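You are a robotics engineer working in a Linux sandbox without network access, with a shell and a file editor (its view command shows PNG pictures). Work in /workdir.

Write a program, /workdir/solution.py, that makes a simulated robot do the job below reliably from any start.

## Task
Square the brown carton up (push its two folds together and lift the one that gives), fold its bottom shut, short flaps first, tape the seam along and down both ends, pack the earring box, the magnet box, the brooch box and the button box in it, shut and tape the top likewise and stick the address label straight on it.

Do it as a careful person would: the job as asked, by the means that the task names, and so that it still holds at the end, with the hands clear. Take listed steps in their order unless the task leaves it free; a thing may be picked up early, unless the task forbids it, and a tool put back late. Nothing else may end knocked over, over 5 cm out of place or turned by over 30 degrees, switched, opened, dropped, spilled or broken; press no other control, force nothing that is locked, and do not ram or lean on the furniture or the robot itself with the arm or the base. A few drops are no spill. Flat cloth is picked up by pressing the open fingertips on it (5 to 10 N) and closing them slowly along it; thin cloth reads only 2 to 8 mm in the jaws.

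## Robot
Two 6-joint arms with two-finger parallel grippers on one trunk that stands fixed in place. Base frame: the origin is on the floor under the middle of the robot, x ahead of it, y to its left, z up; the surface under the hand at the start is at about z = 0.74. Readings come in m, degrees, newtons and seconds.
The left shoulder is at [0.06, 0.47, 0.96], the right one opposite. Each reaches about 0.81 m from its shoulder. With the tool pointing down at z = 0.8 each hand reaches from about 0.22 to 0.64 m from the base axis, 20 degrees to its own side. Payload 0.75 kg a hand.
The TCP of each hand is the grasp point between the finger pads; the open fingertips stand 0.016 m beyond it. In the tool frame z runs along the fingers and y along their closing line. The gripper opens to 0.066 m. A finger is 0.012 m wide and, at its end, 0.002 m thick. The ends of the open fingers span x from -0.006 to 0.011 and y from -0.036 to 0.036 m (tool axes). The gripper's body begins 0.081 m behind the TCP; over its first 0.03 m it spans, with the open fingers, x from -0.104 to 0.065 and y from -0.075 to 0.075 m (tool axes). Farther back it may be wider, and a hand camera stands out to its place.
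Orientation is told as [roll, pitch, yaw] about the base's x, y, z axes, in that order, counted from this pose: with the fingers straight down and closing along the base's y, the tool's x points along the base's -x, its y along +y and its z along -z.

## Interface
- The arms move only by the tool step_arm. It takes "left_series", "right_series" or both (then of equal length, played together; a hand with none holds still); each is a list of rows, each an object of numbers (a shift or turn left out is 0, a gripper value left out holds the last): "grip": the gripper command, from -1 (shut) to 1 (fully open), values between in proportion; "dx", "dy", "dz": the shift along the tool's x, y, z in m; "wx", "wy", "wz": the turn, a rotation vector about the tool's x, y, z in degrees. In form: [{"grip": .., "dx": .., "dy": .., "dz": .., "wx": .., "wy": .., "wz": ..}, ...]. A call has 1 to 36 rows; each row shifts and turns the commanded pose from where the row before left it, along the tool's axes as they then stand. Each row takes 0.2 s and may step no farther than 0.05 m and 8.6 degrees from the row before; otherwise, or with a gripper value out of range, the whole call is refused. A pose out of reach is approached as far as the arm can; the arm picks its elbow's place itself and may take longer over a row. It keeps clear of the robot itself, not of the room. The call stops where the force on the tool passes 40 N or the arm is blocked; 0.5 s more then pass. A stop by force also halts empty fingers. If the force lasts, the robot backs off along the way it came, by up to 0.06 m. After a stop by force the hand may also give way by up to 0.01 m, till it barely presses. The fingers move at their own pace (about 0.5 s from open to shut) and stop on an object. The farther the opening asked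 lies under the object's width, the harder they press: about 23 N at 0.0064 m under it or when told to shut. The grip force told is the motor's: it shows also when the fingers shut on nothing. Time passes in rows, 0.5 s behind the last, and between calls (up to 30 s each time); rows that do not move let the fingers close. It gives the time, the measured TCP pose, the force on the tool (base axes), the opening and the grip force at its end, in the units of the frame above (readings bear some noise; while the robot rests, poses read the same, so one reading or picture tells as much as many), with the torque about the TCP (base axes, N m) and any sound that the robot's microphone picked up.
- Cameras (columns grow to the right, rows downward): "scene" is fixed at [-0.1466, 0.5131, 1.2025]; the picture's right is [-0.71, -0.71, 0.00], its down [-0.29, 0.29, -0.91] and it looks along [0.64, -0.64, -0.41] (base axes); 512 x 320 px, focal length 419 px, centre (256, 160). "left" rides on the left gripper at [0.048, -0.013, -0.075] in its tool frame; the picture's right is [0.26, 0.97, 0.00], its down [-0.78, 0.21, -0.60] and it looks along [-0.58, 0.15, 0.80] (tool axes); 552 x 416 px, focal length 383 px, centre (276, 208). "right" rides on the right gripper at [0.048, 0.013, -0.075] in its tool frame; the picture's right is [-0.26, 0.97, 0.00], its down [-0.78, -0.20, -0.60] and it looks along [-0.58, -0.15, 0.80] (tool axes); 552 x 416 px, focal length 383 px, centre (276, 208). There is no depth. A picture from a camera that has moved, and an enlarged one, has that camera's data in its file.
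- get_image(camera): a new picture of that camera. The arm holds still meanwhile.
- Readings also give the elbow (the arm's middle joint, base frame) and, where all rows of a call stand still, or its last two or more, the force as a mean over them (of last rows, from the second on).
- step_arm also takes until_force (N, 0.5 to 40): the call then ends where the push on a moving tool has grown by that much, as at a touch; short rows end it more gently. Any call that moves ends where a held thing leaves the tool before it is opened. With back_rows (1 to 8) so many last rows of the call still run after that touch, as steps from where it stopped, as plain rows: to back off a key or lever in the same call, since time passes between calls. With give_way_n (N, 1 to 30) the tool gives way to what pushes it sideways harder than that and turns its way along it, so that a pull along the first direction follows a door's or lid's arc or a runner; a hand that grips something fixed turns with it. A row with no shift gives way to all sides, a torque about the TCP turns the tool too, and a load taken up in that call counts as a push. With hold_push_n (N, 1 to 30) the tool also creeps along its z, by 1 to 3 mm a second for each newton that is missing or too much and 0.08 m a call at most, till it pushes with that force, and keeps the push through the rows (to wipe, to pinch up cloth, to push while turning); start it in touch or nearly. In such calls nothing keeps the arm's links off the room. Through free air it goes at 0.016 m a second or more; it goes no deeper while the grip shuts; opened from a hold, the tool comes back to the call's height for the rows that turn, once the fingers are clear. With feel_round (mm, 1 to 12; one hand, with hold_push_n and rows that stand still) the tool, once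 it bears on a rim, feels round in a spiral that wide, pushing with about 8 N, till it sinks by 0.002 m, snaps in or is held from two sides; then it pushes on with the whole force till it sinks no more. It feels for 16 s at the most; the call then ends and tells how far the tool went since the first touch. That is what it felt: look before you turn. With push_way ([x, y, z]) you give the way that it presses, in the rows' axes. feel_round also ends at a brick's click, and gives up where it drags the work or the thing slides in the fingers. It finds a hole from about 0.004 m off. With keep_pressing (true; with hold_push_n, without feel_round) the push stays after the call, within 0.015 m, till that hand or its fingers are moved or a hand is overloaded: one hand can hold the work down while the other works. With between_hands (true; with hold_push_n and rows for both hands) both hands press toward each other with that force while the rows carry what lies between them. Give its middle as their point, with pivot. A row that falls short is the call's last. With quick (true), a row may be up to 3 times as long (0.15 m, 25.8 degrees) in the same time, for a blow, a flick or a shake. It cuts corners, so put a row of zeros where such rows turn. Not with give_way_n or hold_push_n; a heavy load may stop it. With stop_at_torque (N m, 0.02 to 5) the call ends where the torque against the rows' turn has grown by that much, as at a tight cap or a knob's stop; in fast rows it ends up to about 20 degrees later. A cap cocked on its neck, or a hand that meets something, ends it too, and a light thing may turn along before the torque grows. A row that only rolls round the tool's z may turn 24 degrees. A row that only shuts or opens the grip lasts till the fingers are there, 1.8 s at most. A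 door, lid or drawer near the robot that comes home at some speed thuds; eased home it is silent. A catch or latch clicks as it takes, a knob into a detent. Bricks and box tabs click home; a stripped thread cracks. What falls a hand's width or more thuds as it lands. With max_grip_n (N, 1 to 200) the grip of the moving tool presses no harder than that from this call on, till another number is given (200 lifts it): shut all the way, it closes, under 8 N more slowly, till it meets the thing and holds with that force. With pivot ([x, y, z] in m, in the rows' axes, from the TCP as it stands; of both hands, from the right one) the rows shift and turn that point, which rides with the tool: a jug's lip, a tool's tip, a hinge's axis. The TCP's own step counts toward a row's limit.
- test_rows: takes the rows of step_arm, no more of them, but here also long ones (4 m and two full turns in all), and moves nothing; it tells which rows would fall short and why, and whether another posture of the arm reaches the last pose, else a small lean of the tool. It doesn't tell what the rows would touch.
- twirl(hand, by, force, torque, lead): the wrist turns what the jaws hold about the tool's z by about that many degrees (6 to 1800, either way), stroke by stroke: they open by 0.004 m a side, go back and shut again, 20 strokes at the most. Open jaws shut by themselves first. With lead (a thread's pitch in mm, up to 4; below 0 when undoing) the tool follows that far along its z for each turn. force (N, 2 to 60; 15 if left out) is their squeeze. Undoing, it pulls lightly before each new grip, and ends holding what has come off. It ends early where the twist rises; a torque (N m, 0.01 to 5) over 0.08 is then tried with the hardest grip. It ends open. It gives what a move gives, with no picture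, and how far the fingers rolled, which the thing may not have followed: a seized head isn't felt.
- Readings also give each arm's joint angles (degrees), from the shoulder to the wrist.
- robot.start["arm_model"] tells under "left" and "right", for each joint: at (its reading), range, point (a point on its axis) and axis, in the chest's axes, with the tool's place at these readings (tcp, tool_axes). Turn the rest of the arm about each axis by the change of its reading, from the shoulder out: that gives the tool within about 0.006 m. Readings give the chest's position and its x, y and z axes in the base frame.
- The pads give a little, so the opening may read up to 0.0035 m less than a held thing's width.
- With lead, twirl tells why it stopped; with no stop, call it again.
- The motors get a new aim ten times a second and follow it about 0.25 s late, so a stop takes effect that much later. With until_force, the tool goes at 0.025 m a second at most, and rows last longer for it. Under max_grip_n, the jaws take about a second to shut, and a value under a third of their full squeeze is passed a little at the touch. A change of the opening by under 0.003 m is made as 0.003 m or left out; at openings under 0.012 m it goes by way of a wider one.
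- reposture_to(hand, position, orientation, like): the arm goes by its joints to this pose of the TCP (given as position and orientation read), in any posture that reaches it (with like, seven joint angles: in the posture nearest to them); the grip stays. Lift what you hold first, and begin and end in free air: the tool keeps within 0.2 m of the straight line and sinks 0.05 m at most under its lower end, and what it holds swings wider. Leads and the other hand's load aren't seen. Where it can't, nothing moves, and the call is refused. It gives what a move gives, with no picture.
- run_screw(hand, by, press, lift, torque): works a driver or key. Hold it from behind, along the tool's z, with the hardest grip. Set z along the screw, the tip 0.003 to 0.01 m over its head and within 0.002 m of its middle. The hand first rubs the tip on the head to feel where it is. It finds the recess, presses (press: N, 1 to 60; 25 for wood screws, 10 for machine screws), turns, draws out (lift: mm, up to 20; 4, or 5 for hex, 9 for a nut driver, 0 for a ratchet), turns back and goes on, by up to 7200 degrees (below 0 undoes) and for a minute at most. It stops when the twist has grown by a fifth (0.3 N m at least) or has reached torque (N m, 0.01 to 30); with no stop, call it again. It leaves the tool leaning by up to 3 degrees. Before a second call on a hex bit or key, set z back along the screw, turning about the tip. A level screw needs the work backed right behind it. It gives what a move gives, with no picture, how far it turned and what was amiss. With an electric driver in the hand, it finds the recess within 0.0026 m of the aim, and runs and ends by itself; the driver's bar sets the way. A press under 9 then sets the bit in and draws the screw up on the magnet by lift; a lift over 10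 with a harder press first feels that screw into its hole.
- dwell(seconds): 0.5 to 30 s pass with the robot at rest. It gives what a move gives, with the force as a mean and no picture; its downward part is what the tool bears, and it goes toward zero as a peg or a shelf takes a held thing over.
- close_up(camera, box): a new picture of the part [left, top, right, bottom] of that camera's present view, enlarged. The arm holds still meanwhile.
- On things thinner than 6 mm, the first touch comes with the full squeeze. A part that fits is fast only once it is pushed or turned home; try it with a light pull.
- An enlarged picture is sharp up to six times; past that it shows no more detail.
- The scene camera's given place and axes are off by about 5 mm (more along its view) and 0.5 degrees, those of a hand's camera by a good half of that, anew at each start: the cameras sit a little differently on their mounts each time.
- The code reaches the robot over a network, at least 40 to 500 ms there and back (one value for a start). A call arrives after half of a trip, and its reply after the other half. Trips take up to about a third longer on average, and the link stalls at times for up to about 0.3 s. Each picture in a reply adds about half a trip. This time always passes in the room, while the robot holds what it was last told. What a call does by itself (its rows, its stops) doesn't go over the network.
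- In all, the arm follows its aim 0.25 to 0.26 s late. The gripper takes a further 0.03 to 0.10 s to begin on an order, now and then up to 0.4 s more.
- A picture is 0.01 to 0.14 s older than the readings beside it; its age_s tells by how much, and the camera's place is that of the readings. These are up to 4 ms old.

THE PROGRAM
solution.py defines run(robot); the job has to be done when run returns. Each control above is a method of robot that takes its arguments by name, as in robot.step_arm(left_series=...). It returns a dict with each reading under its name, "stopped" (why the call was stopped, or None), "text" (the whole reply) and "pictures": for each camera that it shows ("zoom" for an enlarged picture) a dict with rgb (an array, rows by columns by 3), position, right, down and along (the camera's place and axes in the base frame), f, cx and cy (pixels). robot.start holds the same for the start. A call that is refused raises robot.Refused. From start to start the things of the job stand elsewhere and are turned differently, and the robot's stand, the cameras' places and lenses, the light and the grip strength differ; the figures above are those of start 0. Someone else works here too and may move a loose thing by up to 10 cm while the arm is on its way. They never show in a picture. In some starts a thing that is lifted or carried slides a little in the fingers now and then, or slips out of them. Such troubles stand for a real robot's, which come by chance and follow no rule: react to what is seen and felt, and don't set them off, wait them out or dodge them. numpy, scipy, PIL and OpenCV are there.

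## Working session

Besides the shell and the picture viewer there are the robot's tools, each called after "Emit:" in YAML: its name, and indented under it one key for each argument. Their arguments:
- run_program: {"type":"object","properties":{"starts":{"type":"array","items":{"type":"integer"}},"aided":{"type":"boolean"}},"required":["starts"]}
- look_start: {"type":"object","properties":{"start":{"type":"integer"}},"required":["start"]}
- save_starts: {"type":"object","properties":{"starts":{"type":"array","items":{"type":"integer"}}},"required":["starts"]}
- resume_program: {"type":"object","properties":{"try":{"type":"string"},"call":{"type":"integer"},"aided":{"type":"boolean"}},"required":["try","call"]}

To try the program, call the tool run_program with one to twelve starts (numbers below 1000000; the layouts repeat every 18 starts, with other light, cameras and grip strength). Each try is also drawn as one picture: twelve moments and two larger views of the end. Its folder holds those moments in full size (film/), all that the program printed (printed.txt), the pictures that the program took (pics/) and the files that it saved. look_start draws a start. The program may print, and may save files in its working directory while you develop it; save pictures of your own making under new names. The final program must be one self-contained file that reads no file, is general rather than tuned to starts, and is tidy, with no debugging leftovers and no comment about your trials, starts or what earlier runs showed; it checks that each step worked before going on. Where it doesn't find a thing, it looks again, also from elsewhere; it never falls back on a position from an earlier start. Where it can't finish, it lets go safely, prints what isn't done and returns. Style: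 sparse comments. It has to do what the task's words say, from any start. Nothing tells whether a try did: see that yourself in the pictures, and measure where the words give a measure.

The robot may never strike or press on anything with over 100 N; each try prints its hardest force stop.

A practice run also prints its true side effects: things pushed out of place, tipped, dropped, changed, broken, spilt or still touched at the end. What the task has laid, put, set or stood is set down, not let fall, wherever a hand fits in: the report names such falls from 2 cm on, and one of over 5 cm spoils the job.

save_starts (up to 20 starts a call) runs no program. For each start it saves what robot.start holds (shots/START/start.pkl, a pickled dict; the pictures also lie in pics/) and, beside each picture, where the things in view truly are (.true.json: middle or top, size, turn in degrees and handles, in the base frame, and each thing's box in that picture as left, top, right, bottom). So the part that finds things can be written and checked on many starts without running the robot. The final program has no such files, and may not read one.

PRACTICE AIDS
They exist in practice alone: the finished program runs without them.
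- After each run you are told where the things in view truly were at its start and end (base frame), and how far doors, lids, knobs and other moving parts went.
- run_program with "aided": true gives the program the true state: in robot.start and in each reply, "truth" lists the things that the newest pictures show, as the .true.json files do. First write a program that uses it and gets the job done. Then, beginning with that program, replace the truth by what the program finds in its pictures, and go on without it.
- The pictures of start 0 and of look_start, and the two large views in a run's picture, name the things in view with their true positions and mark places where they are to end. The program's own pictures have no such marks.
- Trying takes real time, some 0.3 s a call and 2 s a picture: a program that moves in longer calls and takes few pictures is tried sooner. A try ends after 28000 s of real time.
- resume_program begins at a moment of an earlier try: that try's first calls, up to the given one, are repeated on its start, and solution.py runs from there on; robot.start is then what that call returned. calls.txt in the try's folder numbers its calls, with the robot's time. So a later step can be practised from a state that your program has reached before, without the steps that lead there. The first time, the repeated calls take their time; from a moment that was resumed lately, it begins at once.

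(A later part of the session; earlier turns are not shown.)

```bash
cd /workdir; cat src/14_plan.py src/49_work.py
```

```text
# ---------------------------------------------------------------- planning

class Room:
    """What one arm has to keep clear of; only its fingers and their load may meet what it is to touch."""

    def __init__(self, rig, hand, touch=(), instead=None, beside=None):
        self.arm = rig.arms[hand]
        blocks = {name: thing.blocks() for name, thing in {**rig.things, **(instead or {})}.items() if thing}
        self.everything = Solid([b for group in blocks.values() for b in group])
        self.untouchable = Solid([b for name, group in blocks.items() if name not in touch for b in group])
        other = rig.arms[HANDS[1 - HANDS.index(hand)]]
        beside = [other.q] if beside is None else beside
        self.others = [[np.concatenate(part) for part in zip(*(other.body(q - offset) for q in beside))] for offset in (0, other.offset)]
        self.trunk = Solid(blocks['robot'])

    def clearance(self, qs, gap=None):
        centres, radii = self.arm.body(np.atleast_2d(qs), gap)
        gaps = [solid.distance(centres[:, part].reshape(-1, 3)).reshape(len(centres), -1) - radii[part]
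                for solid, part in ((self.everything, np.s_[:27]), (self.untouchable, np.s_[27:]))]
        gaps.append(between((centres[:, :7], radii[:7]), (centres[:, 12:], radii[12:])))
        # The robot guards itself by its readings, so those need room as well.
        read = self.arm.body(np.atleast_2d(qs) - self.arm.offset, gap)[0]
        gaps.append(self.trunk.distance(read[:, 7:27].reshape(-1, 3)).reshape(len(read), -1) - radii[7:27] + 0.004)
        gaps += [between((mine, radii), other) - 0.008 for mine, other in zip((centres, read), self.others) if other]
        return np.hstack(gaps).min(1)

    def rate(self, poses, gap=None):
        """The better wrist posture for a way through the poses, as (score, joint angles); below 0 it can't be done."""
        best = -9.0, None
        for q in self.arm.postures(poses[0]):
            if self.arm.margin(q) < 0:
                continue
            qs = self.arm.track(poses, q)
            slack = min(self.arm.margin(qs) / 12, (self.arm.bend(qs).min() - 10) / 15, 1)
            if slack > max(best[0], 0) - 0.3:
                slack = min(slack, self.clearance(qs, gap).min() / 0.02)
                if slack > 0:
                    slack *= 1 - np.abs(q - self.arm.q).sum() / 4000
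            if slack > best[0]:
                best = slack, qs
        return best

    def path(self, start, goal, margin, run_up, attempts):
        """Corners of a joint space path that keeps the margin, but near its ends only what these have."""
        arm, rng = self.arm, np.random.default_rng(0)
        ends = np.array([start, goal])
        given = self.clearance(ends) - 0.002
        least = arm.uprightness(ends).min() - 0.2

        def free(a, b):
            qs = np.linspace(a, b, int(np.abs(b - a) @ arm.SWEEP / 0.015) + 2)
            way = np.abs(qs[:, None] - ends) @ arm.SWEEP
            need = np.minimum(given + 0.08 * way, np.maximum(given, 0.006) + 0.08 * np.maximum(way - run_up, 0)).min(1, initial=margin)
            return (all((self.clearance(qs[k::4]) >= need[k::4]).all() for k in range(min(4, len(qs))))
                    and arm.uprightness(qs).min() > least)

        def trace(tree, k):
            return [] if k is None else trace(tree, tree[k][1]) + [tree[k][0]]

        def grow(tree, to, reach):
            k = int((np.abs(np.array([node[0] for node in tree]) - to) @ arm.SWEEP).argmin())
            share = min(1.0, reach / (np.abs(to - tree[k][0]) @ arm.SWEEP + 1e-9))
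            q = tree[k][0] + (to - tree[k][0]) * share
            if free(tree[k][0], q):
                tree.append((q, k))
                return q

        if free(start, goal):
            return [start, goal]
        trees = [(start, None)], [(goal, None)]
        for attempt in range(attempts):
            mine, theirs = trees[attempt % 2], trees[1 - attempt % 2]
            if attempt < 16 or attempt % 6 < 2:
                near = mine[rng.integers(len(mine))][0]
                pose = arm.forward(near)
                to = arm.inverse(pose + rng.uniform(0.03, 0.1) * unit(Z - rng.random() * pose.R[:, 2] + rng.normal(size=3) * min(attempt / 60, 0.6)), near)
            else:
                spread = vec(15, 20, 20, 20, 20, 20) * rng.uniform(0.2, 1.5 + attempt / 300)
                to = start + (goal - start) * rng.integers(3) / 2 + rng.normal(size=6) * spread - vec(0, 10, 0, 0, 0, 0)
            q = grow(mine, np.clip(to, arm.LOW + vec(8, 60, 30, 8, 8, 8), arm.HIGH - 8), rng.choice([0.08, 0.25, 1.0]))
            if q is not None and grow(theirs, q, 9.0) is not None:
                corners = trace(trees[0], len(trees[0]) - 1) + trace(trees[1], len(trees[1]) - 1)[-2::-1]
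                for _ in range(40):
                    i, j = sorted(rng.integers(len(corners) - 1, size=2))
                    a, b = (corners[k] + (corners[k + 1] - corners[k]) * rng.random() for k in (i, j))
                    if i < j and len(corners) - (j - i) < 6 and free(a, b):
                        corners[i + 1:j + 1] = a, b
                    k = rng.integers(len(corners))
                    if 0 < k < len(corners) - 1 and free(corners[k - 1], corners[k + 1]):
                        del corners[k]
                return corners


def between(a, b):
    """For each sphere of a, the gap to the nearest sphere of b."""
    squares = (b[0] ** 2).sum(-1)[..., None] + (a[0] ** 2).sum(-1)[..., None, :] - 2 * b[0] @ np.swapaxes(a[0], -1, -2)
    return (np.sqrt(np.abs(squares)) - b[1][:, None]).min(-2) - a[1]


def each(value, hand):
    return value.get(hand) if isinstance(value, dict) else value


class Mover(Rig):
    """Adds moves that keep clear of the known things."""

    def __init__(self, robot):
        super().__init__(robot)
        self.things = fixtures(self)

    def travel(self, hand, q, gap=None):
        arm, room = self.arms[hand], Room(self, hand)
        pace = 0.024 if arm.load else 0.035
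        if gap is not None and abs(gap - arm.gap) > 0.003:
            for where in (arm.q, q, self.home(hand)):
                spare = [room.clearance(where, g)[0] for g in np.linspace(arm.gap, gap, 4)]
                if min(spare) > min(0.012, max(spare)) - 0.002:
                    break
            self.travel(hand, where)
            self.grip(hand, gap)
        if np.array_equal(q, arm.q):
            return
        corners = room.path(arm.q, q, 0.025, 0, 200) or room.path(arm.q, q, 0.023, 0.2, 1000) or room.path(arm.q, q, 0.01, 0.2, 3000)
        if corners is None:
            raise Trouble(f'no free way for the {hand} arm')
        arm.bias = np.zeros(6)
        track = []
        for a, b in zip(corners, corners[1:]):
            tips = arm.body(np.linspace(a, b, 9))[0][:, 10:]
            length = np.linalg.norm(np.diff(tips, axis=0), axis=2).max(1).sum()
            track += list(np.linspace(a, b, int(max(length / pace, np.abs(b - a).max() / (200 * pace))) + 2)[1:]) + [b]
        self.play({hand: track}, rest=1)

    def choose(self, way, options, gap=None, touch=(), instead=None, beside=(), enough=0.85, least=0.0):
        """The best of the options (cost, *choices), for which way gives each hand's poses; as (choices, joint tracks)."""
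        rooms, best = {}, (least, None)
        for cost, *choices in sorted(options, key=lambda option: option[0]):
            if best[1] and best[0] > enough * (1 - cost):
                break
            score, tracks, ways = 1 - cost, {}, way(*choices)
            for hand, poses in (ways or {}).items():
                if hand not in rooms:
                    rooms[hand] = Room(self, hand, touch, instead, beside)
                slack, tracks[hand] = rooms[hand].rate(poses, each(gap, hand))
                score = min(score, slack * (1 - cost))
                if score <= best[0]:
                    break
            if ways and score > best[0]:
                best = score, (choices, tracks)
        return best[1]

    def enter(self, way, options, what, gap=None, touch=(), instead=None, beside=(), enough=0.85):
        """Goes to the first poses of the best option and gives its choices; the other arm makes room unless it works beside."""
        chosen = self.choose(way, options, gap, touch, instead, beside, enough)
        if chosen is None:
            raise Trouble(f'no way to {what}')
        choices, tracks = chosen
        for hand, other in (HANDS, HANDS[::-1]):
            if other in tracks and not len(beside):
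                needed = tracks[other][:1] if hand in tracks else tracks[other]
                centres, radii = self.arms[other].body(needed)
                if between((centres, radii), self.arms[hand].body(self.arms[hand].q)).min() < 0.04:
                    self.withdraw(hand)
        for hand, qs in tracks.items():
            self.travel(hand, qs[0], each(gap, hand))
        return choices

    def home(self, hand):
        arm = self.arms[hand]
        return min(arm.postures(Pose((0.3, 0.36 * arm.side, 1.02), rpy(0, -25, 0))), key=lambda q: norm(q - arm.q))

    def withdraw(self, hand):
        self.travel(hand, self.home(hand))

    # ------------------------------------------------------------ the whole

    PACKING = [(abs(y - 0.04) * 4 + (0.385 - x) * 4 + abs(yaw + 84) / 150, x, y, yaw)
               for x, y, yaw in product((0.385, 0.37), (0.04, 0.03), (-84, -77))]

    def open_carton(self):
        """The carton as it will stand to be packed."""
        place = self.PACKING[0][1:]
        return self.carton.sheared(90).resting(*place, 0).folded(0, -35).folded(1, 0).resting(*place, 0)

    def clear_boxes(self):
        for attempt in range(8):
            waiting = [name for name in BOXES if self.things[name].pose.p[1] < 0.195
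                       or not self.can_take(name, 'left', True, {'carton': self.open_carton()}, 0.3 if attempt < 5 else 0.1)]
            if not waiting:
                return
            self.park(max(waiting, key=lambda name: self.things[name].pose.p[1] + bool(self.can_take(name, 'left'))))

    def erect(self):
        if self.carton.roll == 90:
            self.square()
        self.bring(0, self.bench())

    def fill(self):
        for name in BOXES:
            for attempt in range(3):
                if name in self.things:
                    spread = self.carton.upper[::2].max() < -28
                    self.bring(-180, self.PACKING, near=0.025 if spread else 0.01)
                    if not spread:
                        self.long_flaps(-75)
                    self.pack(name)
            if name in self.things:
                raise Trouble(f'the {name} does not get into the carton')

    def steps(self):
        return [('find the things', self.explore), ('make room', self.clear_boxes), ('square the carton up', self.erect),
                ('fold the bottom shut', lambda: self.shut(self.bench())), ('tape the bottom', self.seal),
                ('turn the carton over', lambda: self.bring(-180, self.bench())), ('pack the boxes', self.fill),
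                ('fold the top shut', lambda: self.shut(self.PACKING)), ('tape the top', self.seal), ('stick the label on', self.stick_label)]

    def back_off(self, hand):
        """Takes the hand off whatever it touches; tape that is being laid is drawn out till it tears."""
        arm, room = self.arms[hand], Room(self, hand)
        if self.unrolling and self.holder('gun') is arm:
            u, _, z = self.carton.lid.inv @ self.known('gun').pose @ ROLLER
            out = arm.now + self.carton.lid.R[:, 0] * np.sign(u) * 0.025 * (z < 0.005)
            self.move(right=[out, out + 0.15 * Z], step=0.008, rest=1)
        elif room.clearance(arm.q)[0] < 0.02:
            ways = [Z] if arm.load or self.steadied else [unit(up * Z - arm.now.R[:, 2]) for up in (0.4, 0.1, 9)]
            goals = [arm.inverse(arm.now + length * way, arm.q) for length in (0.04, 0.02, 0) for way in ways]
            self.swing(**{hand: max(goals, key=lambda q: (arm.margin(q) > -2, min(room.clearance(q)[0], 0.01)))}, pace=2, rest=1)

    def find_load(self, hand):
        """Checks that the hand still has what it held, and else looks where that has fallen."""
        name, thing = self.arms[hand].load[0], self.known(self.arms[hand].load[0])
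        if name == 'label':
            if not self.succeeds(self.observe, name):
                self.let_go(hand, 0.022)
                del self.things[name]
        elif not self.holds(hand):
            self.let_go(hand, 0.055)
            self.things[name] = thing.at(flat(*thing.pose.p[:2], thing.yaw, self.gun_home.p[2] if name == 'gun' else TABLE))
            (self.find_box if name in BOXES else self.observe)(name)

    def succeeds(self, action, *arguments, **more):
        try:
            action(*arguments, **more)
            return True
        except Exception as trouble:
            print(f'{action.__name__}: {trouble}')
            return False

    def recover(self):
        """Frees the hands, finds anew what they may have moved and puts down what they hold."""
        for hand in HANDS[::-1]:
            self.succeeds(self.back_off, hand)
        self.steadied = self.unrolling = False
        for hand, arm in self.arms.items():
            self.succeeds(self.find_load if arm.load else self.withdraw, hand)
        if 'carton' in self.things:
            self.succeeds(self.observe, 'carton', angles=[k for k in self.carton.upper_index if self.carton.play[k] > 10])
        for hand, arm in self.arms.items():
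            if arm.load and arm.load[0] in BOXES:
                self.succeeds(self.put_by, hand)
        if self.holder('gun'):
            self.succeeds(self.return_gun)

    def work(self):
        """Gives the names of the steps that are not done."""
        steps, failures = self.steps(), 0
        while steps and failures < 4:
            if self.succeeds(steps[0][1]):
                steps, failures = steps[1:], 0
            else:
                failures += 1
                self.recover()
        if self.holder('label'):
            self.succeeds(self.return_label)
        for hand in HANDS:
            self.succeeds(self.withdraw, hand)
        return [name for name, _ in steps]


def run(robot):
    undone = Job(robot).work()
    print('Not done: ' + ', '.join(undone) if undone else 'The carton is packed, taped and labelled.')
```

```bash
cd /workdir; cat src/40_job.py
```

```text
# ---------------------------------------------------------------- the job

TIP = vec(0.003, 0, 0.016)


def with_point(R, point, at):
    """The tool pose with axes R that puts its own point at the given place."""
    return Pose(at - R @ point, R)


class Job(Seer):
    def __init__(self, robot):
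        super().__init__(robot)
        self.steadied = self.unrolling = False
        self.stacks = {1: 0.0, -1: 0.0}

    @property
    def carton(self):
        return self.things['carton']

    def reach(self, name, way, options, what, gap=None, touch=(), instead=dict, **more):
        """Brings the hands to the start of the best way and looks again, till the thing is where it was planned for."""
        self.review()
        for attempt in range(4):
            choices = self.enter(way, options, what, gap, (name, *touch), instead(), **more)
            ways = self.unmoved(name) and way(*choices)
            if ways:
                self.move(**{h: poses[0] for h, poses in ways.items()}, rest=1)
                self.settle(*ways)
                return choices
            self.follow(name)
        raise Trouble(f'the {name} does not stay in place')

    def along(self, ways, part, **options):
        return self.move(**{h: poses[part] for h, poses in ways.items()}, **options)

    def room_for(self, *placings, name='carton'):
        others = Solid([b for other, t in self.things.items() if other not in (name, 'table') for b in t.blocks()])
        return others.distance(np.vstack([thing.outline() for thing in placings])).min()

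    # ------------------------------------------------------------ moving the carton

    @staticmethod
    def clasp(carton, arm, roll, slant, swing):
        """The fingertips bear on an end wall, so that the wrist has room for a quarter turn."""
        R = spin(0, swing - (roll + carton.roll) / 2) @ spin(1, arm.side * (slant - 90)) @ spin(2, 90 - 90 * arm.side) @ DOWN
        return [carton.middle @ with_point(R, TIP * [-1, 1, 1], vec(-arm.side * (Carton.END + out), 0, -0.022 * (roll == -180)))
                for out in (0.025, -0.007)]

    @staticmethod
    def cage(carton, arm, diagonal, lean, azimuth, flip):
        """The open fingers have an upright edge of the carton between them."""
        out = vec(-arm.side, diagonal * arm.side, 0)
        toward = spin(2, heading(out) + azimuth * diagonal) @ Y
        R = turn(lean * toward) @ spin(2, heading(out) + flip) @ DOWN
        tips = np.array([[(x, y, 0.016) for x in (-0.004, 0.01)] for y in (-0.033, 0.033)]) @ R.T
        inmost = (tips * out).min(1).max(0)
        on = carton.lid @ Pose(out * (vec(Carton.END, Carton.SIDE, 0) - inmost) - Z * (0.018 + tips[..., 2].max()), R)
        hand = np.delete(arm.hand(0.066), [17, 18, 21, 22], 0)
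        if (Solid(carton.blocks()).distance(on @ hand[:, :3]) - hand[:, 3] * np.where(np.arange(len(hand)) < 17, 1.2, 0.5)).min() > 0:
            return [on + carton.lid.R @ out * 0.022, on]

    def carry_plan(self, get_carton, places, roll):
        """Way and options for both hands to roll the carton by a quarter turn, or to slide it."""
        rolling = roll != get_carton().roll

        @cache
        def route(carton, place):
            stops = [carton.resting(*s) for s in np.linspace((*carton.middle.p[:2], carton.yaw, carton.roll), (*place, roll), 9)]
            poses = [s.middle + 0.015 * rolling * Z for s in stops] + [stops[-1].middle - 0.003 * rolling * Z]
            return [pose @ stops[0].middle.inv for pose in poses] if self.room_for(*stops[1:]) > min(0.01, self.room_for(carton)) else None

        @cache
        def holds(carton, grip):
            return [(self.clasp if rolling else self.cage)(carton, arm, *grip) for arm in self.arms.values()]

        def way(place, grip):
            moves, both = route(get_carton(), place), holds(get_carton(), grip)
            if moves and all(both):
                return {hand: [off, on] + [move @ on for move in moves] + [moves[-1] @ off] for hand, (off, on) in zip(HANDS, both)}

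        grips = ([(abs(swing) / 150 + (slant - 10) / 60, (roll, slant, swing)) for slant in (10, 16) for swing in (0, -15, 15)]
                 if rolling else [(abs(grip[1] - 32) / 200 + abs(grip[2] - 30) / 200, grip)
                                  for grip in product((1, -1), (20, 32, 44, 56), (15, 30, 40), (0, 180))])
        return way, [(cost + more, tuple(place), grip) for cost, *place in places for more, grip in grips]

    def carry(self, places, roll):
        way, options = self.carry_plan(lambda: self.carton, places, roll)
        place, grip = self.reach('carton', way, options, 'move the carton', 0.066, instead=lambda: {'carton': None})
        ways, before = way(place, grip), self.carton
        self.along(ways, np.s_[1:2], step=0.008, rest=1)
        self.along(ways, np.s_[2:-1], step=0.014, twist=4, rest=2)
        self.along(ways, np.s_[-1:], step=0.008, rest=1)
        self.things['carton'] = before.resting(*place, roll)
        self.observe('carton', [before.resting(*place, before.roll)])

    def can_carry(self, carton, places, roll, least):
        return self.choose(*self.carry_plan(lambda: carton, places, roll), 0.066, ['carton'], {'carton': None}, enough=0, least=least)

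    def bring(self, roll, places, near=0.015):
        """Carries the carton till it stands at one of the places (cost, x, y, yaw), rolled as asked."""
        for attempt in range(7):
            carton = self.carton
            if carton.roll == roll and any(norm(carton.middle.p[:2] - (x, y)) < near and abs(carton.yaw - yaw) < 350 * near
                                           for cost, x, y, yaw in places if cost < 0.1 + attempt):
                return
            square_on = abs(carton.yaw + 90) < 30 or carton.roll == 90
            to = carton.roll + int(np.clip(roll - carton.roll, -90, 90)) * square_on
            if self.can_carry(carton, places, to, 0.15 * (attempt < 2 and carton.roll == 90)):
                self.carry(places, to)
            elif carton.roll % 180 == 0:
                self.carry([(cost + abs(y - carton.middle.p[1]), x, y, yaw) for y in (-0.08, -0.03) for cost, x, y, yaw in self.bench(y)], carton.roll)
            else:
                self.draw_near(places, to)
        raise Trouble('the carton cannot be brought into place')

    def draw_near(self, places, roll):
        """One hand drags the lying carton to where both can take it."""
        carton = self.carton
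        shifts = sorted(np.array(list(product(np.arange(-0.1, 0.07, 0.02), np.arange(-0.09, 0.16, 0.03), [0]))), key=norm)
        for least, shift in product((0.4, 0.1), shifts):
            there = carton.at(carton.pose + shift)
            if (norm(shift) > 0.01 and there.middle.p[0] > self.edge + 0.08 and self.drag_way(0, shift)
                    and self.can_carry(there, places[:1] + places[9:10], roll, least)):
                return self.drag(shift)
        raise Trouble('there is no room to take the carton')

    def bench(self, y=-0.03):
        return [(abs(dx) * 5 + abs(dy) * 3 + abs(turned) / 100, self.depth + dx, y + dy, turned - 88)
                for dx, dy, turned in product((0, -0.02, 0.02), (0, -0.025, 0.025), (0, 10))]

    # ------------------------------------------------------------ flaps

    def short_flaps(self, most):
        def tip(arm, side, aside, angle, off):
            lid, a, lean = self.carton.lid, np.radians(angle), np.interp(angle, (90, 135, 170), (30, 15, -3))
            R = spin(1, -arm.side * lean) @ spin(0, 15 * side) @ spin(2, 90 * side) @ DOWN
            u = 0.1065 - 0.04 * np.sin(a) + off * np.cos(a)
            return lid @ with_point(R, TIP, vec(-arm.side * u, side * aside, 0.04 * np.cos(a) + off * np.sin(a) - 0.0045))

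        def way(side, aside):
            first = min(self.carton.upper[1::2].min() - 10, 60)
            steps = [(first, 0.02)] + [(a, 0.004) for a in np.linspace(first, most, 14)] + [(a, 0.008) for a in np.linspace(most, 60, 8)]
            return {h: [tip(arm, side, aside, *step) for step in steps] for h, arm in self.arms.items()}

        options = [(abs(aside - 0.025) * 10, side, aside) for side in (1, -1) for aside in (0.025, 0.015)]
        ways = way(*self.reach('carton', way, options, 'fold the short flaps', 0.0,
                               instead=lambda: {'carton': self.carton.folded(1, most)}))
        self.along(ways, np.s_[1:15], step=0.012, rest=1)
        self.call('dwell', seconds=4)
        self.along(ways, np.s_[15:], step=0.015, rest=1)
        self.things['carton'] = self.carton.folded(1, most - 70)
        self.observe('carton', angles=self.carton.upper_index[1::2])

    def long_flaps(self, to):
        """Folds both long flaps to that angle, below 0 outward; spread ones are raised by their edges, between open jaws."""
        face, gap = np.sign(to), 0.04 * (0 < to < 90)

        def tips(arm, side, lean, apart):
            first, R = self.carton.long_flap(side * arm.side), spin(1, -arm.side * lean) @ spin(2, 90 - 90 * arm.side) @ DOWN
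            steps = [(first, 0.018)] + [(a, 0.004) for a in np.linspace(first, to, 10)] + [(to, -0.006)]
            for angle, off in steps + [(a, 0.01) for a in np.linspace(to, to - face * 50, 4)]:
                sin, cos, off = np.sin(np.radians(angle)), np.cos(np.radians(angle)), face * off
                if gap:
                    v, z = 0.0785 - gap / 2 - sin * (0.076 if sin < 0 else 0.058) + off, 0.056 * cos
                else:
                    v, z = 0.0765 - 0.06 * sin + (off + face * 0.006) * cos, 0.06 * cos + off * sin
                yield self.carton.lid @ with_point(R, vec(0.009, 0, 0.016), vec(-arm.side * apart, side * arm.side * v, z))

        def way(*choices):
            ways = {hand: list(tips(arm, *choices)) for hand, arm in self.arms.items()}
            return {hand: [poses[0] + 0.03 * Z] + poses + [poses[-1] + 0.03 * Z] for hand, poses in ways.items()}

        options = [(abs(lean - 42) / 60 + (apart - 0.04) * 10, side, lean, apart)
                   for side, lean, apart in product((1, -1), (42, 34, 50), (0.04, 0.055))]
        ways = way(*self.reach('carton', way, options, 'fold the long flaps', gap,
                               instead=lambda: {'carton': self.carton.folded(0, to)}))
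        self.along(ways, np.s_[1:13], step=0.01, rest=1)
        self.call('dwell', seconds=4)
        self.along(ways, np.s_[13:], step=0.012, rest=1)
        self.things['carton'] = self.carton.folded(0, to - face * 40)
        self.observe('carton', angles=self.carton.upper_index[::2])

    def shut(self, places):
        for most in (160, 166, 172):
            if self.carton.upper[1::2].min() < 82:
                if self.carton.upper[::2].max() > 15:
                    self.long_flaps(-60)
                self.bring(self.carton.roll, places, near=0.03)
                self.short_flaps(most)
            if self.carton.upper[1::2].min() > 82:
                if self.carton.upper[::2].min() < -12:
                    self.long_flaps(35)
                self.long_flaps(90)
                if self.carton.upper[::2].min() > 30:
                    return
        raise Trouble('the flaps do not fold')

    # ------------------------------------------------------------ boxes

    def box_way(self, name, hand):
        def way(turned, askew, tilt, sway, off):
            box = self.things[name]
            pose = (box.pose @ Pose(0 * Z, spin(2, turned)) @ Pose((off, 0, max(box.size[2] - 0.008, 0.022)), spin(2, askew))
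                    @ Pose(0 * Z, spin(0, sway) @ spin(1, -tilt) @ DOWN))
            return {hand: [pose - 0.04 * pose.R[:, 2] + 0.02 * Z, pose, pose + 0.04 * Z]}
        return way

    def box_grips(self, name, packing=False):
        length = self.things[name].size[0]
        ways = product(range(0, 360, 90 if length < 0.055 else 180), *(((0,), (22, 26), (0,), (0,)) if packing else
                       ((0, 15, -15), (22, 10, 0, 35, -15, 46, -30, -42), (0, 13, -13), (0, length / 2 - 0.017, 0.017 - length / 2))))
        return [(abs(tilt - 22) / 300 + abs(sway) / 60 + abs(askew) / 60 + 0.12 * bool(off), turned, askew, tilt, sway, off)
                for turned, askew, tilt, sway, off in ways]

    def can_take(self, name, hand, packing=False, instead=None, least=0.1):
        return self.choose(self.box_way(name, hand), self.box_grips(name, packing), 0.066, [name, 'table', 'beyond'], instead, enough=0, least=least)

    def take_box(self, name, hand, packing=False):
        way = self.box_way(name, hand)
        for attempt in range(4):
            grip = self.reach(name, way, self.box_grips(name, packing), f'pick the {name} up', 0.066, ['table', 'beyond'])
            (_, on, above), box = way(*grip)[hand], self.things[name]
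            self.move(**{hand: on}, step=0.012, rest=1)
            if abs(self.grip(hand, 0, rest=4, max_grip_n=14) - box.size[1]) < 0.006:
                self.hold(hand, name, box.at(box.pose.about(on.p, grip[1] * Z)))
                self.move(**{hand: above}, step=0.015, rest=1)
                if self.holds(hand):
                    return
            self.let_go(hand, 0.066)
            self.move(**{hand: above}, step=0.015, rest=1)
            self.observe(name)
        raise Trouble(f'the {name} cannot be picked up')

    def holds(self, hand):
        return self.arms[hand].gap > 0.012

    def let_go(self, hand, gap):
        arm = self.arms[hand]
        if arm.load:
            self.things[arm.load[0]] = self.known(arm.load[0])
        arm.load, arm.held, arm.weight = None, np.zeros((0, 4)), 0.0
        self.grip(hand, gap, rest=2)

    def box_grip(self, hand):
        """The tool in the frame of the box it holds, that frame turned so that x runs across the jaws."""
        grip = self.arms[hand].load[1].pose.inv
        return Pose(0 * Z, spin(2, -90 * round((heading(grip.R[:, 1]) - 90) / 90))) @ grip

    def set_down(self, hand, places, instead=None):
        """Sets the held box down at one of the places (cost, x, y), with room for fingers at it and its neighbours."""
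        self.check_grip(self.arms[hand].load[0])
        name, box = self.arms[hand].load
        others = [t for other, t in {**self.things, **(instead or {})}.items() if other not in ('table', 'beyond')]
        solid = Solid([b for t in others for b in t.blocks()]
                      + [Block(t.pose, (-0.014, -0.047, 0), (0.014, 0.047, 0.02)) for t in others if isinstance(t, Box)])
        outline, grip = box.at(Pose(0 * Z)).blocks()[0].points(0.015), self.box_grip(hand)

        def way(x, y, yaw):
            place = flat(x, y, yaw)
            points = place @ outline
            if points[:, 0].min() > self.edge and points[:, 1].max() < 0.355 and solid.distance(points).min() > 0.008:
                return {hand: [place @ grip + Z * up for up in (0.05, -0.002)]}

        options = [(cost + 0.03 * (yaw % 90 > 0), x, y, yaw) for cost, x, y in places for yaw in range(0, 360, 30)]
        above, on = way(*self.enter(way, options, f'put the {name} aside', None, ['table', 'beyond'], instead, enough=0.3))[hand]
        self.settle(hand)
        self.move(**{hand: on}, step=0.01, rest=2)
        self.let_go(hand, 0.066)
        self.move(**{hand: above}, step=0.015, rest=1)
        self.observe(name)

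    def put_by(self, hand):
        """The right hand puts its box within the left one's reach, the left hand out of the carton's way."""
        if hand == 'right':
            self.set_down(hand, [(np.hypot(x - 0.34, y - 0.02) * 3, x, y)
                                 for x, y in product(np.arange(0.29, 0.48, 0.02), np.arange(-0.08, 0.12, 0.02))])
        else:
            self.set_down(hand, [((0.33 - y) * 3 + abs(x - self.edge) * 0.3, x, y)
                                 for x, y in product(self.edge + np.arange(0.027, 0.3, 0.015), np.arange(0.2, 0.331, 0.016))],
                          {'later': self.open_carton()})

    def park(self, name):
        for hand in ('right', 'left')[bool(self.can_take(name, 'left') or not self.can_take(name, 'right')):]:
            self.take_box(name, hand)
            self.put_by(hand)

    def pack(self, name):
        """Sets the box on the lower of two stacks, which stand in the middle to leave the short flaps room."""
        if not self.can_take(name, 'left', packing=True):
            self.park(name)
        self.take_box(name, 'left', packing=True)
        length, width, height = self.left.load[1].size
        side, under = min(self.stacks.items(), key=lambda stack: stack[1])

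        def way():
            floor = self.carton.lid - Z * (2 * Carton.LID - Carton.BOARD - under)
            place = floor @ Pose(Y * side * (Carton.WIDE / 2 - length / 2 - 0.003), spin(2, side * 90))
            inward = floor.R[:, 1] * -side
            return {'left': [place @ self.box_grip('left') + inward * a + Z * up for a, up in
                             ((0.012, 0.16 - under), (0.012, 0.1 - under), (0.006, 0.07 - under), (0, 0.03), (0, -0.002))]}

        self.reach('carton', way, [(0,)], f'pack the {name}', touch=[*BOXES, 'table'])
        self.check_grip(name)
        self.enter(way, [(0,)], f'pack the {name}', touch=[*BOXES, 'carton', 'table'])
        poses = way()['left']
        self.move(left=poses[1:], step=0.01, rest=2)
        self.let_go('left', width + 0.008)
        self.move(left=[poses[-1] + 0.03 * Z] + poses[-3::-1], step=0.015, rest=1)
        if self.find_box(name):
            self.stacks[side] += height

    def find_box(self, name):
        """Strikes the box off if it is in the carton, and tells so; else finds it outside."""
        if self.carton.roll == -180 and self.contains(name):
            return bool(self.things.pop(name))
        self.observe(name)
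```

```bash
cd /workdir; cat src/45_tape.py
```

```text
    # ------------------------------------------------------------ tape

    def press(self, hand, pose, force, at, most=0.018):
        """Pushes at a point with that force, wherever the surface proves to be; gives its distance beyond the point."""
        arm, way, beyond = self.arms[hand], unit(force), 0.0
        for attempt in range(3):
            self.move(**{hand: arm.bearing(pose + beyond * way, force, at)}, step=0.008, rest=1)
            found = (arm.now @ pose.inv @ at - at) @ way
            if abs(min(found, most) - beyond) < 0.002:
                break
            beyond = np.clip(found, -0.012, most)
        return beyond

    def lift_off(self, *hands, height=0.04):
        self.move(**{hand: self.arms[hand].now + height * Z for hand in hands}, step=0.015, rest=1)

    def take_gun(self):
        arm = self.right

        def way(askew, tilt):
            pose = self.things['gun'].pose @ Pose((-0.05, -0.017, -0.005), spin(2, askew) @ spin(1, -tilt) @ spin(2, 180) @ DOWN)
            return {'right': [pose + 0.07 * Z, pose]}

        options = [(abs(askew) / 40 + (48 - tilt) / 40, askew, tilt) for askew in range(-12, 13, 3) for tilt in (48, 42)]
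        for attempt in range(4):
            above, on = way(*self.reach('gun', way, options, 'pick the tape gun up', 0.055, ['table'], lambda: {'gun': None}))['right']
            self.move(right=on, step=0.01, rest=1)
            if abs(self.grip('right', 0, rest=4, max_grip_n=200) - 0.022) < 0.005:
                self.hold('right', 'gun', self.things['gun'].at(arm.now @ GUN_GRIP.inv))
                arm.weight, arm.centre_of_mass = 4.5, GUN_GRIP.inv @ vec(0.03, 0, 0)
                self.move(right=on + 0.1 * Z, step=0.008, rest=2)
                if self.holds('right'):
                    return
            self.let_go('right', 0.055)
            self.lift_off('right', height=0.07)
            self.observe('gun')
        raise Trouble('the tape gun cannot be picked up')

    def return_gun(self):
        self.sight_gun()

        def way(dx, dy, askew):
            place = flat(*self.gun_home.p[:2] + (dx, dy), heading(self.gun_home.R[:, 0]) + askew, self.gun_home.p[2])
            hanging = place @ self.right.load[1].pose.inv
            if self.room_for(Thing(place, GUN), name='gun') > 0.005:
                return {'right': [hanging + 0.08 * Z, hanging + 0.02 * Z, hanging.about(hanging.p, place.R[:, 1] * 9)]}

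        options = [(abs(a) / 60 + np.hypot(dx, dy) * 15, dx, dy, a)
                   for dx, dy, a in product((0, -0.02, 0.02), (0, -0.02, 0.02), range(-15, 16, 5))]
        poses = way(*self.enter(way, options, 'put the tape gun back', touch=['table']))['right']
        self.settle('right')
        self.move(right=poses[1:], step=0.006, rest=2)
        self.let_go('right', 0.055)
        self.things['gun'].pose = flat(*self.things['gun'].pose.p[:2], self.things['gun'].yaw, self.gun_home.p[2])
        self.lift_off('right', height=0.08)
        self.observe('gun')

    def stow_gun(self):
        for attempt in range(3):
            if not self.right.load:
                shift, angle = self.things['gun'].pose.apart(self.gun_home)
                if shift < 0.04 and angle < 24:
                    return
                self.take_gun()
            self.return_gun()
        raise Trouble('the tape gun does not come to lie where it was')

    def gun_way(self, *legs):
        """The right tool's poses, when the gun stands pitched over the seam with its roller at these places of the lid's frame."""
        return [self.carton.lid @ with_point(spin(1, pitch) @ spin(0, 90), ROLLER, vec(u, *(v or [0]), z)) @ self.right.load[1].pose.inv
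                for leg in legs for u, z, pitch, *v in leg]

    def sight_gun(self):
        """Measures how the gun has come to lie in the fingers, holding it upright over the carton."""
        options = [(abs(pitch - 80) / 100 + z, u, z, pitch) for u, z, pitch in product((0.13, 0.05), (0.09, 0.12), (80, 60))]
        self.enter(lambda *stop: {'right': self.gun_way([stop])}, options, 'hold the gun up')
        self.observe('gun')

    def roll(self, leg, force, give=0.0):
        """Rolls along with a force in the lid's frame, under which the gun gives that much in the fingers."""
        lid, poses = self.carton.lid, self.gun_way(leg)
        points, force = [lid @ vec(u, 0, z) for u, z, _ in leg], lid.R @ force
        give += max(self.press('right', poses[0] + give * unit(force), force, points[0], 0.003), -0.002)
        for pose, at in zip(poses, points):
            self.move(right=self.right.bearing(pose + give * unit(force), force, at), step=0.008, twist=4)
            print('     ', np.round(lid.inv @ at * 1000), np.round(lid.inv @ self.known('gun').pose @ ROLLER * 1000), round(give * 1000), self.right.gap, self.right.force)
            if norm(self.known('gun').pose @ ROLLER - at) > 0.03 or not 0.018 < self.right.gap < 0.026:
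                raise Trouble('the tape gun is caught or lost')

    def steady(self, way, options, gap, force, gun_poses):
        """The left hand bears down on the carton, clear of the gun; way gives its axes, its point and the place for that."""
        def poses(*choices):
            R, point, at = way(*choices)
            on = self.carton.lid @ with_point(R, point, at)
            return {'left': [on + Z * (0.035 if at[1] else 0.08), on]}

        beside = self.right.track([self.right.goal] + gun_poses, self.right.q)[::2]
        choices = self.enter(poses, options, 'hold the carton', gap, ['carton'], {'carton': self.carton.folded(0, 90)}, beside)
        self.settle('left')
        self.steadied = True
        self.press('left', poses(*choices)['left'][1], -force * Z, self.carton.lid @ way(*choices)[2])
        self.things['carton'] = self.carton.folded(0, 90)

    def hold_seam(self, gun_poses):
        options = [(abs(u + 0.06) * 10 + abs(lean - 42) / 50, u, lean) for u in (-0.06, -0.07) for lean in (42, 35, 50)]
        self.steady(lambda u, lean: (spin(1, -lean) @ DOWN, TIP + 0.006 * X, u * X), options, 0.066, 16, gun_poses)

    def hold_edge(self, gun_poses):
        """A fingertip would dig into the board, so the back of a finger lies on the upper edge."""
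        def way(u, azimuth, lean, side):
            R = spin(2, azimuth) @ spin(1, -lean) @ DOWN @ spin(2, 90 * side)
            return R, vec(0.003, -0.015 * side, -0.016), vec(u, Carton.SIDE - 0.003, 0)

        options = [(abs(u) * 3 + (lean - 72) / 50 + (azimuth + 90) / 200, u, azimuth, lean, side)
                   for u, azimuth, lean, side in product((-0.02, 0, 0.03), (-45, -55, -65, -75), (72, 77), (1, -1))]
        self.steady(way, options, 0.0, 18, gun_poses)

    def release(self):
        if self.steadied:
            self.steadied = False
            self.lift_off('left')

    def tear_off(self, poses):
        for pose in poses:
            self.move(right=pose, step=0.008, twist=4)
            if 'snap' in self.reading['text']:
                break
        self.unrolling = False
        self.release()
        self.lift_off('right')

    def tape(self):
        """Up the far end, along the seam and down the near end; the roller goes round the edges in the air."""
        end, top = Carton.END + ROLLER_RADIUS, ROLLER_RADIUS
        start = [(end + 0.02, -0.042, 85)]
        up = [(end, z, 85) for z in (-0.042, -0.022, -0.003)]
        over = [(end, 0.026, 85), (0.086, 0.024, 82)]
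        first = [(u, top, 81) for u in (0.086, 0.07, 0.05, 0.03)]
        second = [(0.03 - 0.03 * k, top, 81 - 9 * k) for k in range(5)]
        last = [(-0.09, top, 45), (-0.104, top, 40)]
        around = [(0.005 - end, top + 0.003, 39), (-end - 0.009, 0.01, 38), (-end - 0.006, -0.01, 38)]
        down = [(-end, z, 38) for z in (-0.012, -0.03, -0.045, -0.06, -0.076)]
        away = [(-0.133 - 0.005 * k, 0.011 * k - 0.07, min(40 + 3 * k, 60), -0.009 * k) for k in range(11)]
        self.sight_gun()
        self.reach('carton', lambda: {'right': self.gun_way(start, up, over, first, second, around, down, away)}, [(0,)],
                   'tape the seam', None, ['table'], lambda: {'carton': self.carton.folded(0, 90)})
        self.hold_seam(self.gun_way(up, over, first))
        self.unrolling = True
        self.roll(up, -6 * X, 0.007)
        self.move(right=self.gun_way(over), step=0.008)
        self.roll(first, -11 * Z)
        self.release()
        self.withdraw('left')
        self.roll(second, -10 * Z, 0.002)
        self.hold_edge(self.gun_way(last, around, down, away))
        self.roll(last, -7 * Z, 0.002)
        self.move(right=self.gun_way(around), step=0.005)
        self.roll(down, 6 * X, 0.008)
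        self.tear_off(self.gun_way(away))

    def tape_on(self, face, steps):
        """Whether tape, which is redder than the board, lies across the middle line of a face at all these steps along it."""
        grid = face @ np.array([[(step, v, 0) for v in (-0.01, 0.01, -0.055, 0.055)] for step in steps])
        patch = Thing(face @ Pose((np.mean(steps), 0, 0.005)), [((-np.ptp(steps) / 2, -0.06, 0), (np.ptp(steps) / 2, 0.06, 0))])
        patch.face = face.R[:, 2]
        found, views, cameras = np.zeros(len(steps), bool), [], (*HANDS, 'scene')
        for attempt in range(4):
            for view in self.glance(patch, 0.03, cameras):
                pixels, tones = view.project(grid), chroma(view)
                red = view.sample(tones[..., 0] - tones[..., 1], pixels)
                shown = view.shows(grid) & (view.tint('brown', pixels) > 0.3)
                board = np.where(shown[:, 2:], red[:, 2:], -9).max(1)
                found |= shown[:, :2].all(1) & (board > -9) & (red[:, :2].min(1) - board > 0.13)
                print('      tape', view.name, np.round(red[:, :2].min(1) - board, 2), shown.sum(1))
                views.append(view)
            if found.all() or attempt == 3:
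                return found.all()
            cameras = self.look_at(patch, views)

    def is_taped(self):
        lid = self.carton.lid
        return self.tape_on(lid, np.linspace(-0.09, 0.09, 13)) and all(
            self.tape_on(lid @ Pose(end * Carton.END * X, spin(1, 90 * end)), end * vec(0.015, 0.027, 0.04)) for end in (-1, 1))

    def station(self):
        return [(abs(dx) * 15 + abs(dy) * 15, max(0.4, self.edge + 0.115) + dx, dy - 0.135, -42) for dx, dy in product((0, -0.015), (0, -0.015))]

    def seal(self):
        roll = self.carton.roll
        done = self.carton.upper[::2].min() > 65 and self.is_taped()
        if not done:
            self.bring(roll, self.station())
            self.take_gun()
            self.tape()
        self.things['carton'] = self.carton.folded(0, 90).folded(1, 90)
        self.carton.taped |= {roll}
        try:
            self.withdraw('left')
            self.observe('carton')
            self.stow_gun()
            done = done or self.is_taped()
        finally:
            self.carton.taped -= {roll} if not done else set()
        if not done:
            raise Trouble('the tape does not cover the seam')
```

```bash
cd /workdir; sed -n 1,150p src/13_things.py
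```

```text
# ---------------------------------------------------------------- the things

def flat(x, y, yaw, z=TABLE):
    return Pose((x, y, z), spin(2, yaw))


class Thing:
    """A rigid thing made of cuboids, each given as the arguments of a Block; one with a face is to be seen from that side only."""
    face = None

    def __init__(self, pose, parts):
        self.pose, self.parts, self.angles, self.outlines = pose, parts, np.zeros(0), {}

    def blocks(self):
        return [Block(self.pose, *part) for part in self.parts]

    def corner_points(self):
        return np.vstack([b.pose @ (CUBE * b.half) for b in self.blocks()])

    def outline(self):
        """Points all over the thing; twins of the same shape share them."""
        shape = self.angles.round().tobytes()
        if shape not in self.outlines:
            self.outlines[shape] = self.pose.inv @ np.vstack([b.points(0.035) for b in self.blocks()])
        return self.pose @ self.outlines[shape]

    def at(self, pose):
        twin = copy.copy(self)
        twin.pose, twin.angles = pose, self.angles.copy()
        return twin

    def changed(self, step, frame=None):
        """The twin that is shifted, turned and bent by the step, about its middle or in the given frame."""
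        frame = frame or Pose(self.middle.p)
        twin = self.at(self.pose.about(frame.p, frame.R @ step[3:6]) + frame.R @ step[:3])
        twin.angles += step[6:]
        return twin

    def faces(self, eye):
        return self.face is None or unit(eye - self.middle.p) @ self.face > 0.3

    def tumbles(self):
        """The thing tipped over onto its other sides."""
        twins = [self.at(self.pose.about(self.middle.p, self.pose.R @ rv)) for rv in (90 * X, 90 * Y, -90 * X, 180 * X)]
        return [twin.at(twin.pose + Z * (TABLE - twin.corner_points()[:, 2].min())) for twin in twins]

    @property
    def play(self):
        """How far each angle may be from what is expected."""
        return self.angles

    @property
    def middle(self):
        return self.pose

    @property
    def yaw(self):
        return heading(self.pose.R[:, 0])


class Carton(Thing):
    """The frame has x along the long walls and z toward the bottom; flap angles count inward from straight on."""
    LONG, WIDE, BOARD, FLAP = 0.21, 0.15, 0.0035, 0.076
    HINGE = 0.048, 0.044
    END, SIDE, LID = LONG / 2 + BOARD, WIDE / 2 + BOARD, HINGE[0] + BOARD

    def __init__(self, pose, shear=2.0):
        super().__init__(pose, None)
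        self.angles, self.taped = np.r_[shear, np.zeros(8)], frozenset()

    @property
    def play(self):
        ends = [0.1 if roll in self.taped or self.shear < 8 else 25 if roll == self.roll else 2.5 for roll in (0, -180)]
        return np.r_[12 if self.roll == 90 else 2.5, np.repeat(ends, 4)]

    @staticmethod
    def bent_by(angle):
        """Which blocks move with the angle of that index."""
        return [3 * ((angle - 1) % 4) + 1 + (angle > 4)] if angle else list(range(3, 12))

    @property
    def shear(self):
        return self.angles[0]

    @property
    def roll(self):
        return int(wrap(90 * round(heading(self.pose.R[2, [2, 1]]) / 90)))

    @property
    def upper_index(self):
        """Where the angles of the upper flaps are kept, long and short by turns."""
        return np.arange(4) + (1 if self.pose.R[2, 2] > 0 else 5)

    @property
    def upper(self):
        return self.angles[self.upper_index]

    def long_flap(self, side):
        """The angle of the upper long flap on that side of the lid's frame."""
        return self.upper[1 + side * int(np.sign(self.pose.R[2, 2]))]

    @property
    def middle(self):
        return Pose(self.pose @ self.corners().mean(0), self.pose.R)

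    @property
    def lid(self):
        """Frame on the upper face as it is when shut, x along the seam."""
        return Pose(self.middle.p + self.LID * Z, spin(2, self.yaw))

    def folded(self, first, angle):
        twin = self.at(self.pose)
        twin.angles[self.upper_index[first::2]] = angle
        return twin

    @property
    def ground(self):
        """Frame on the table under the wall that the carton lies on at first."""
        return flat(*self.pose.p[:2], self.yaw)

    def laid(self, ground):
        return self.at(ground @ self.ground.inv @ self.pose)

    def sheared(self, angle):
        twin = self.at(self.pose)
        twin.angles[0] = angle
        return twin

    def resting(self, x, y, yaw, roll):
        twin = self.at(Pose(0 * Z, spin(2, yaw) @ spin(0, roll)))
        low = twin.corner_points()[:, 2].min()
        return twin.at(twin.pose + np.r_[vec(x, y) - twin.middle.p[:2], TABLE - low])

    def corners(self):
        """Hinge lines counter-clockwise; the first wall is the one that lay on the table."""
        a, b = vec(-self.LONG, -self.WIDE, 0) / 2, vec(self.LONG, -self.WIDE, 0) / 2
        rise = self.WIDE * spin(2, self.shear)[:, 0]
        return np.array([a, b, b + rise, a + rise])

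    def blocks(self):
        blocks, corners = [], self.corners()
        for k in range(4):
            a, b = corners[[k, (k + 1) % 4]]
            wall = self.pose @ Pose((a + b) / 2, spin(2, heading(b - a)))
            half, high = norm(b - a) / 2, self.HINGE[k % 2]
            blocks.append(Block(wall, (-half, -self.BOARD, -high), (half, 0, high), 'brown'))
            for end, angle in zip((1, -1), self.angles[1 + k::4]):
                blocks.append(Block(wall @ Pose(end * high * Z, spin(0, -end * angle)),
```

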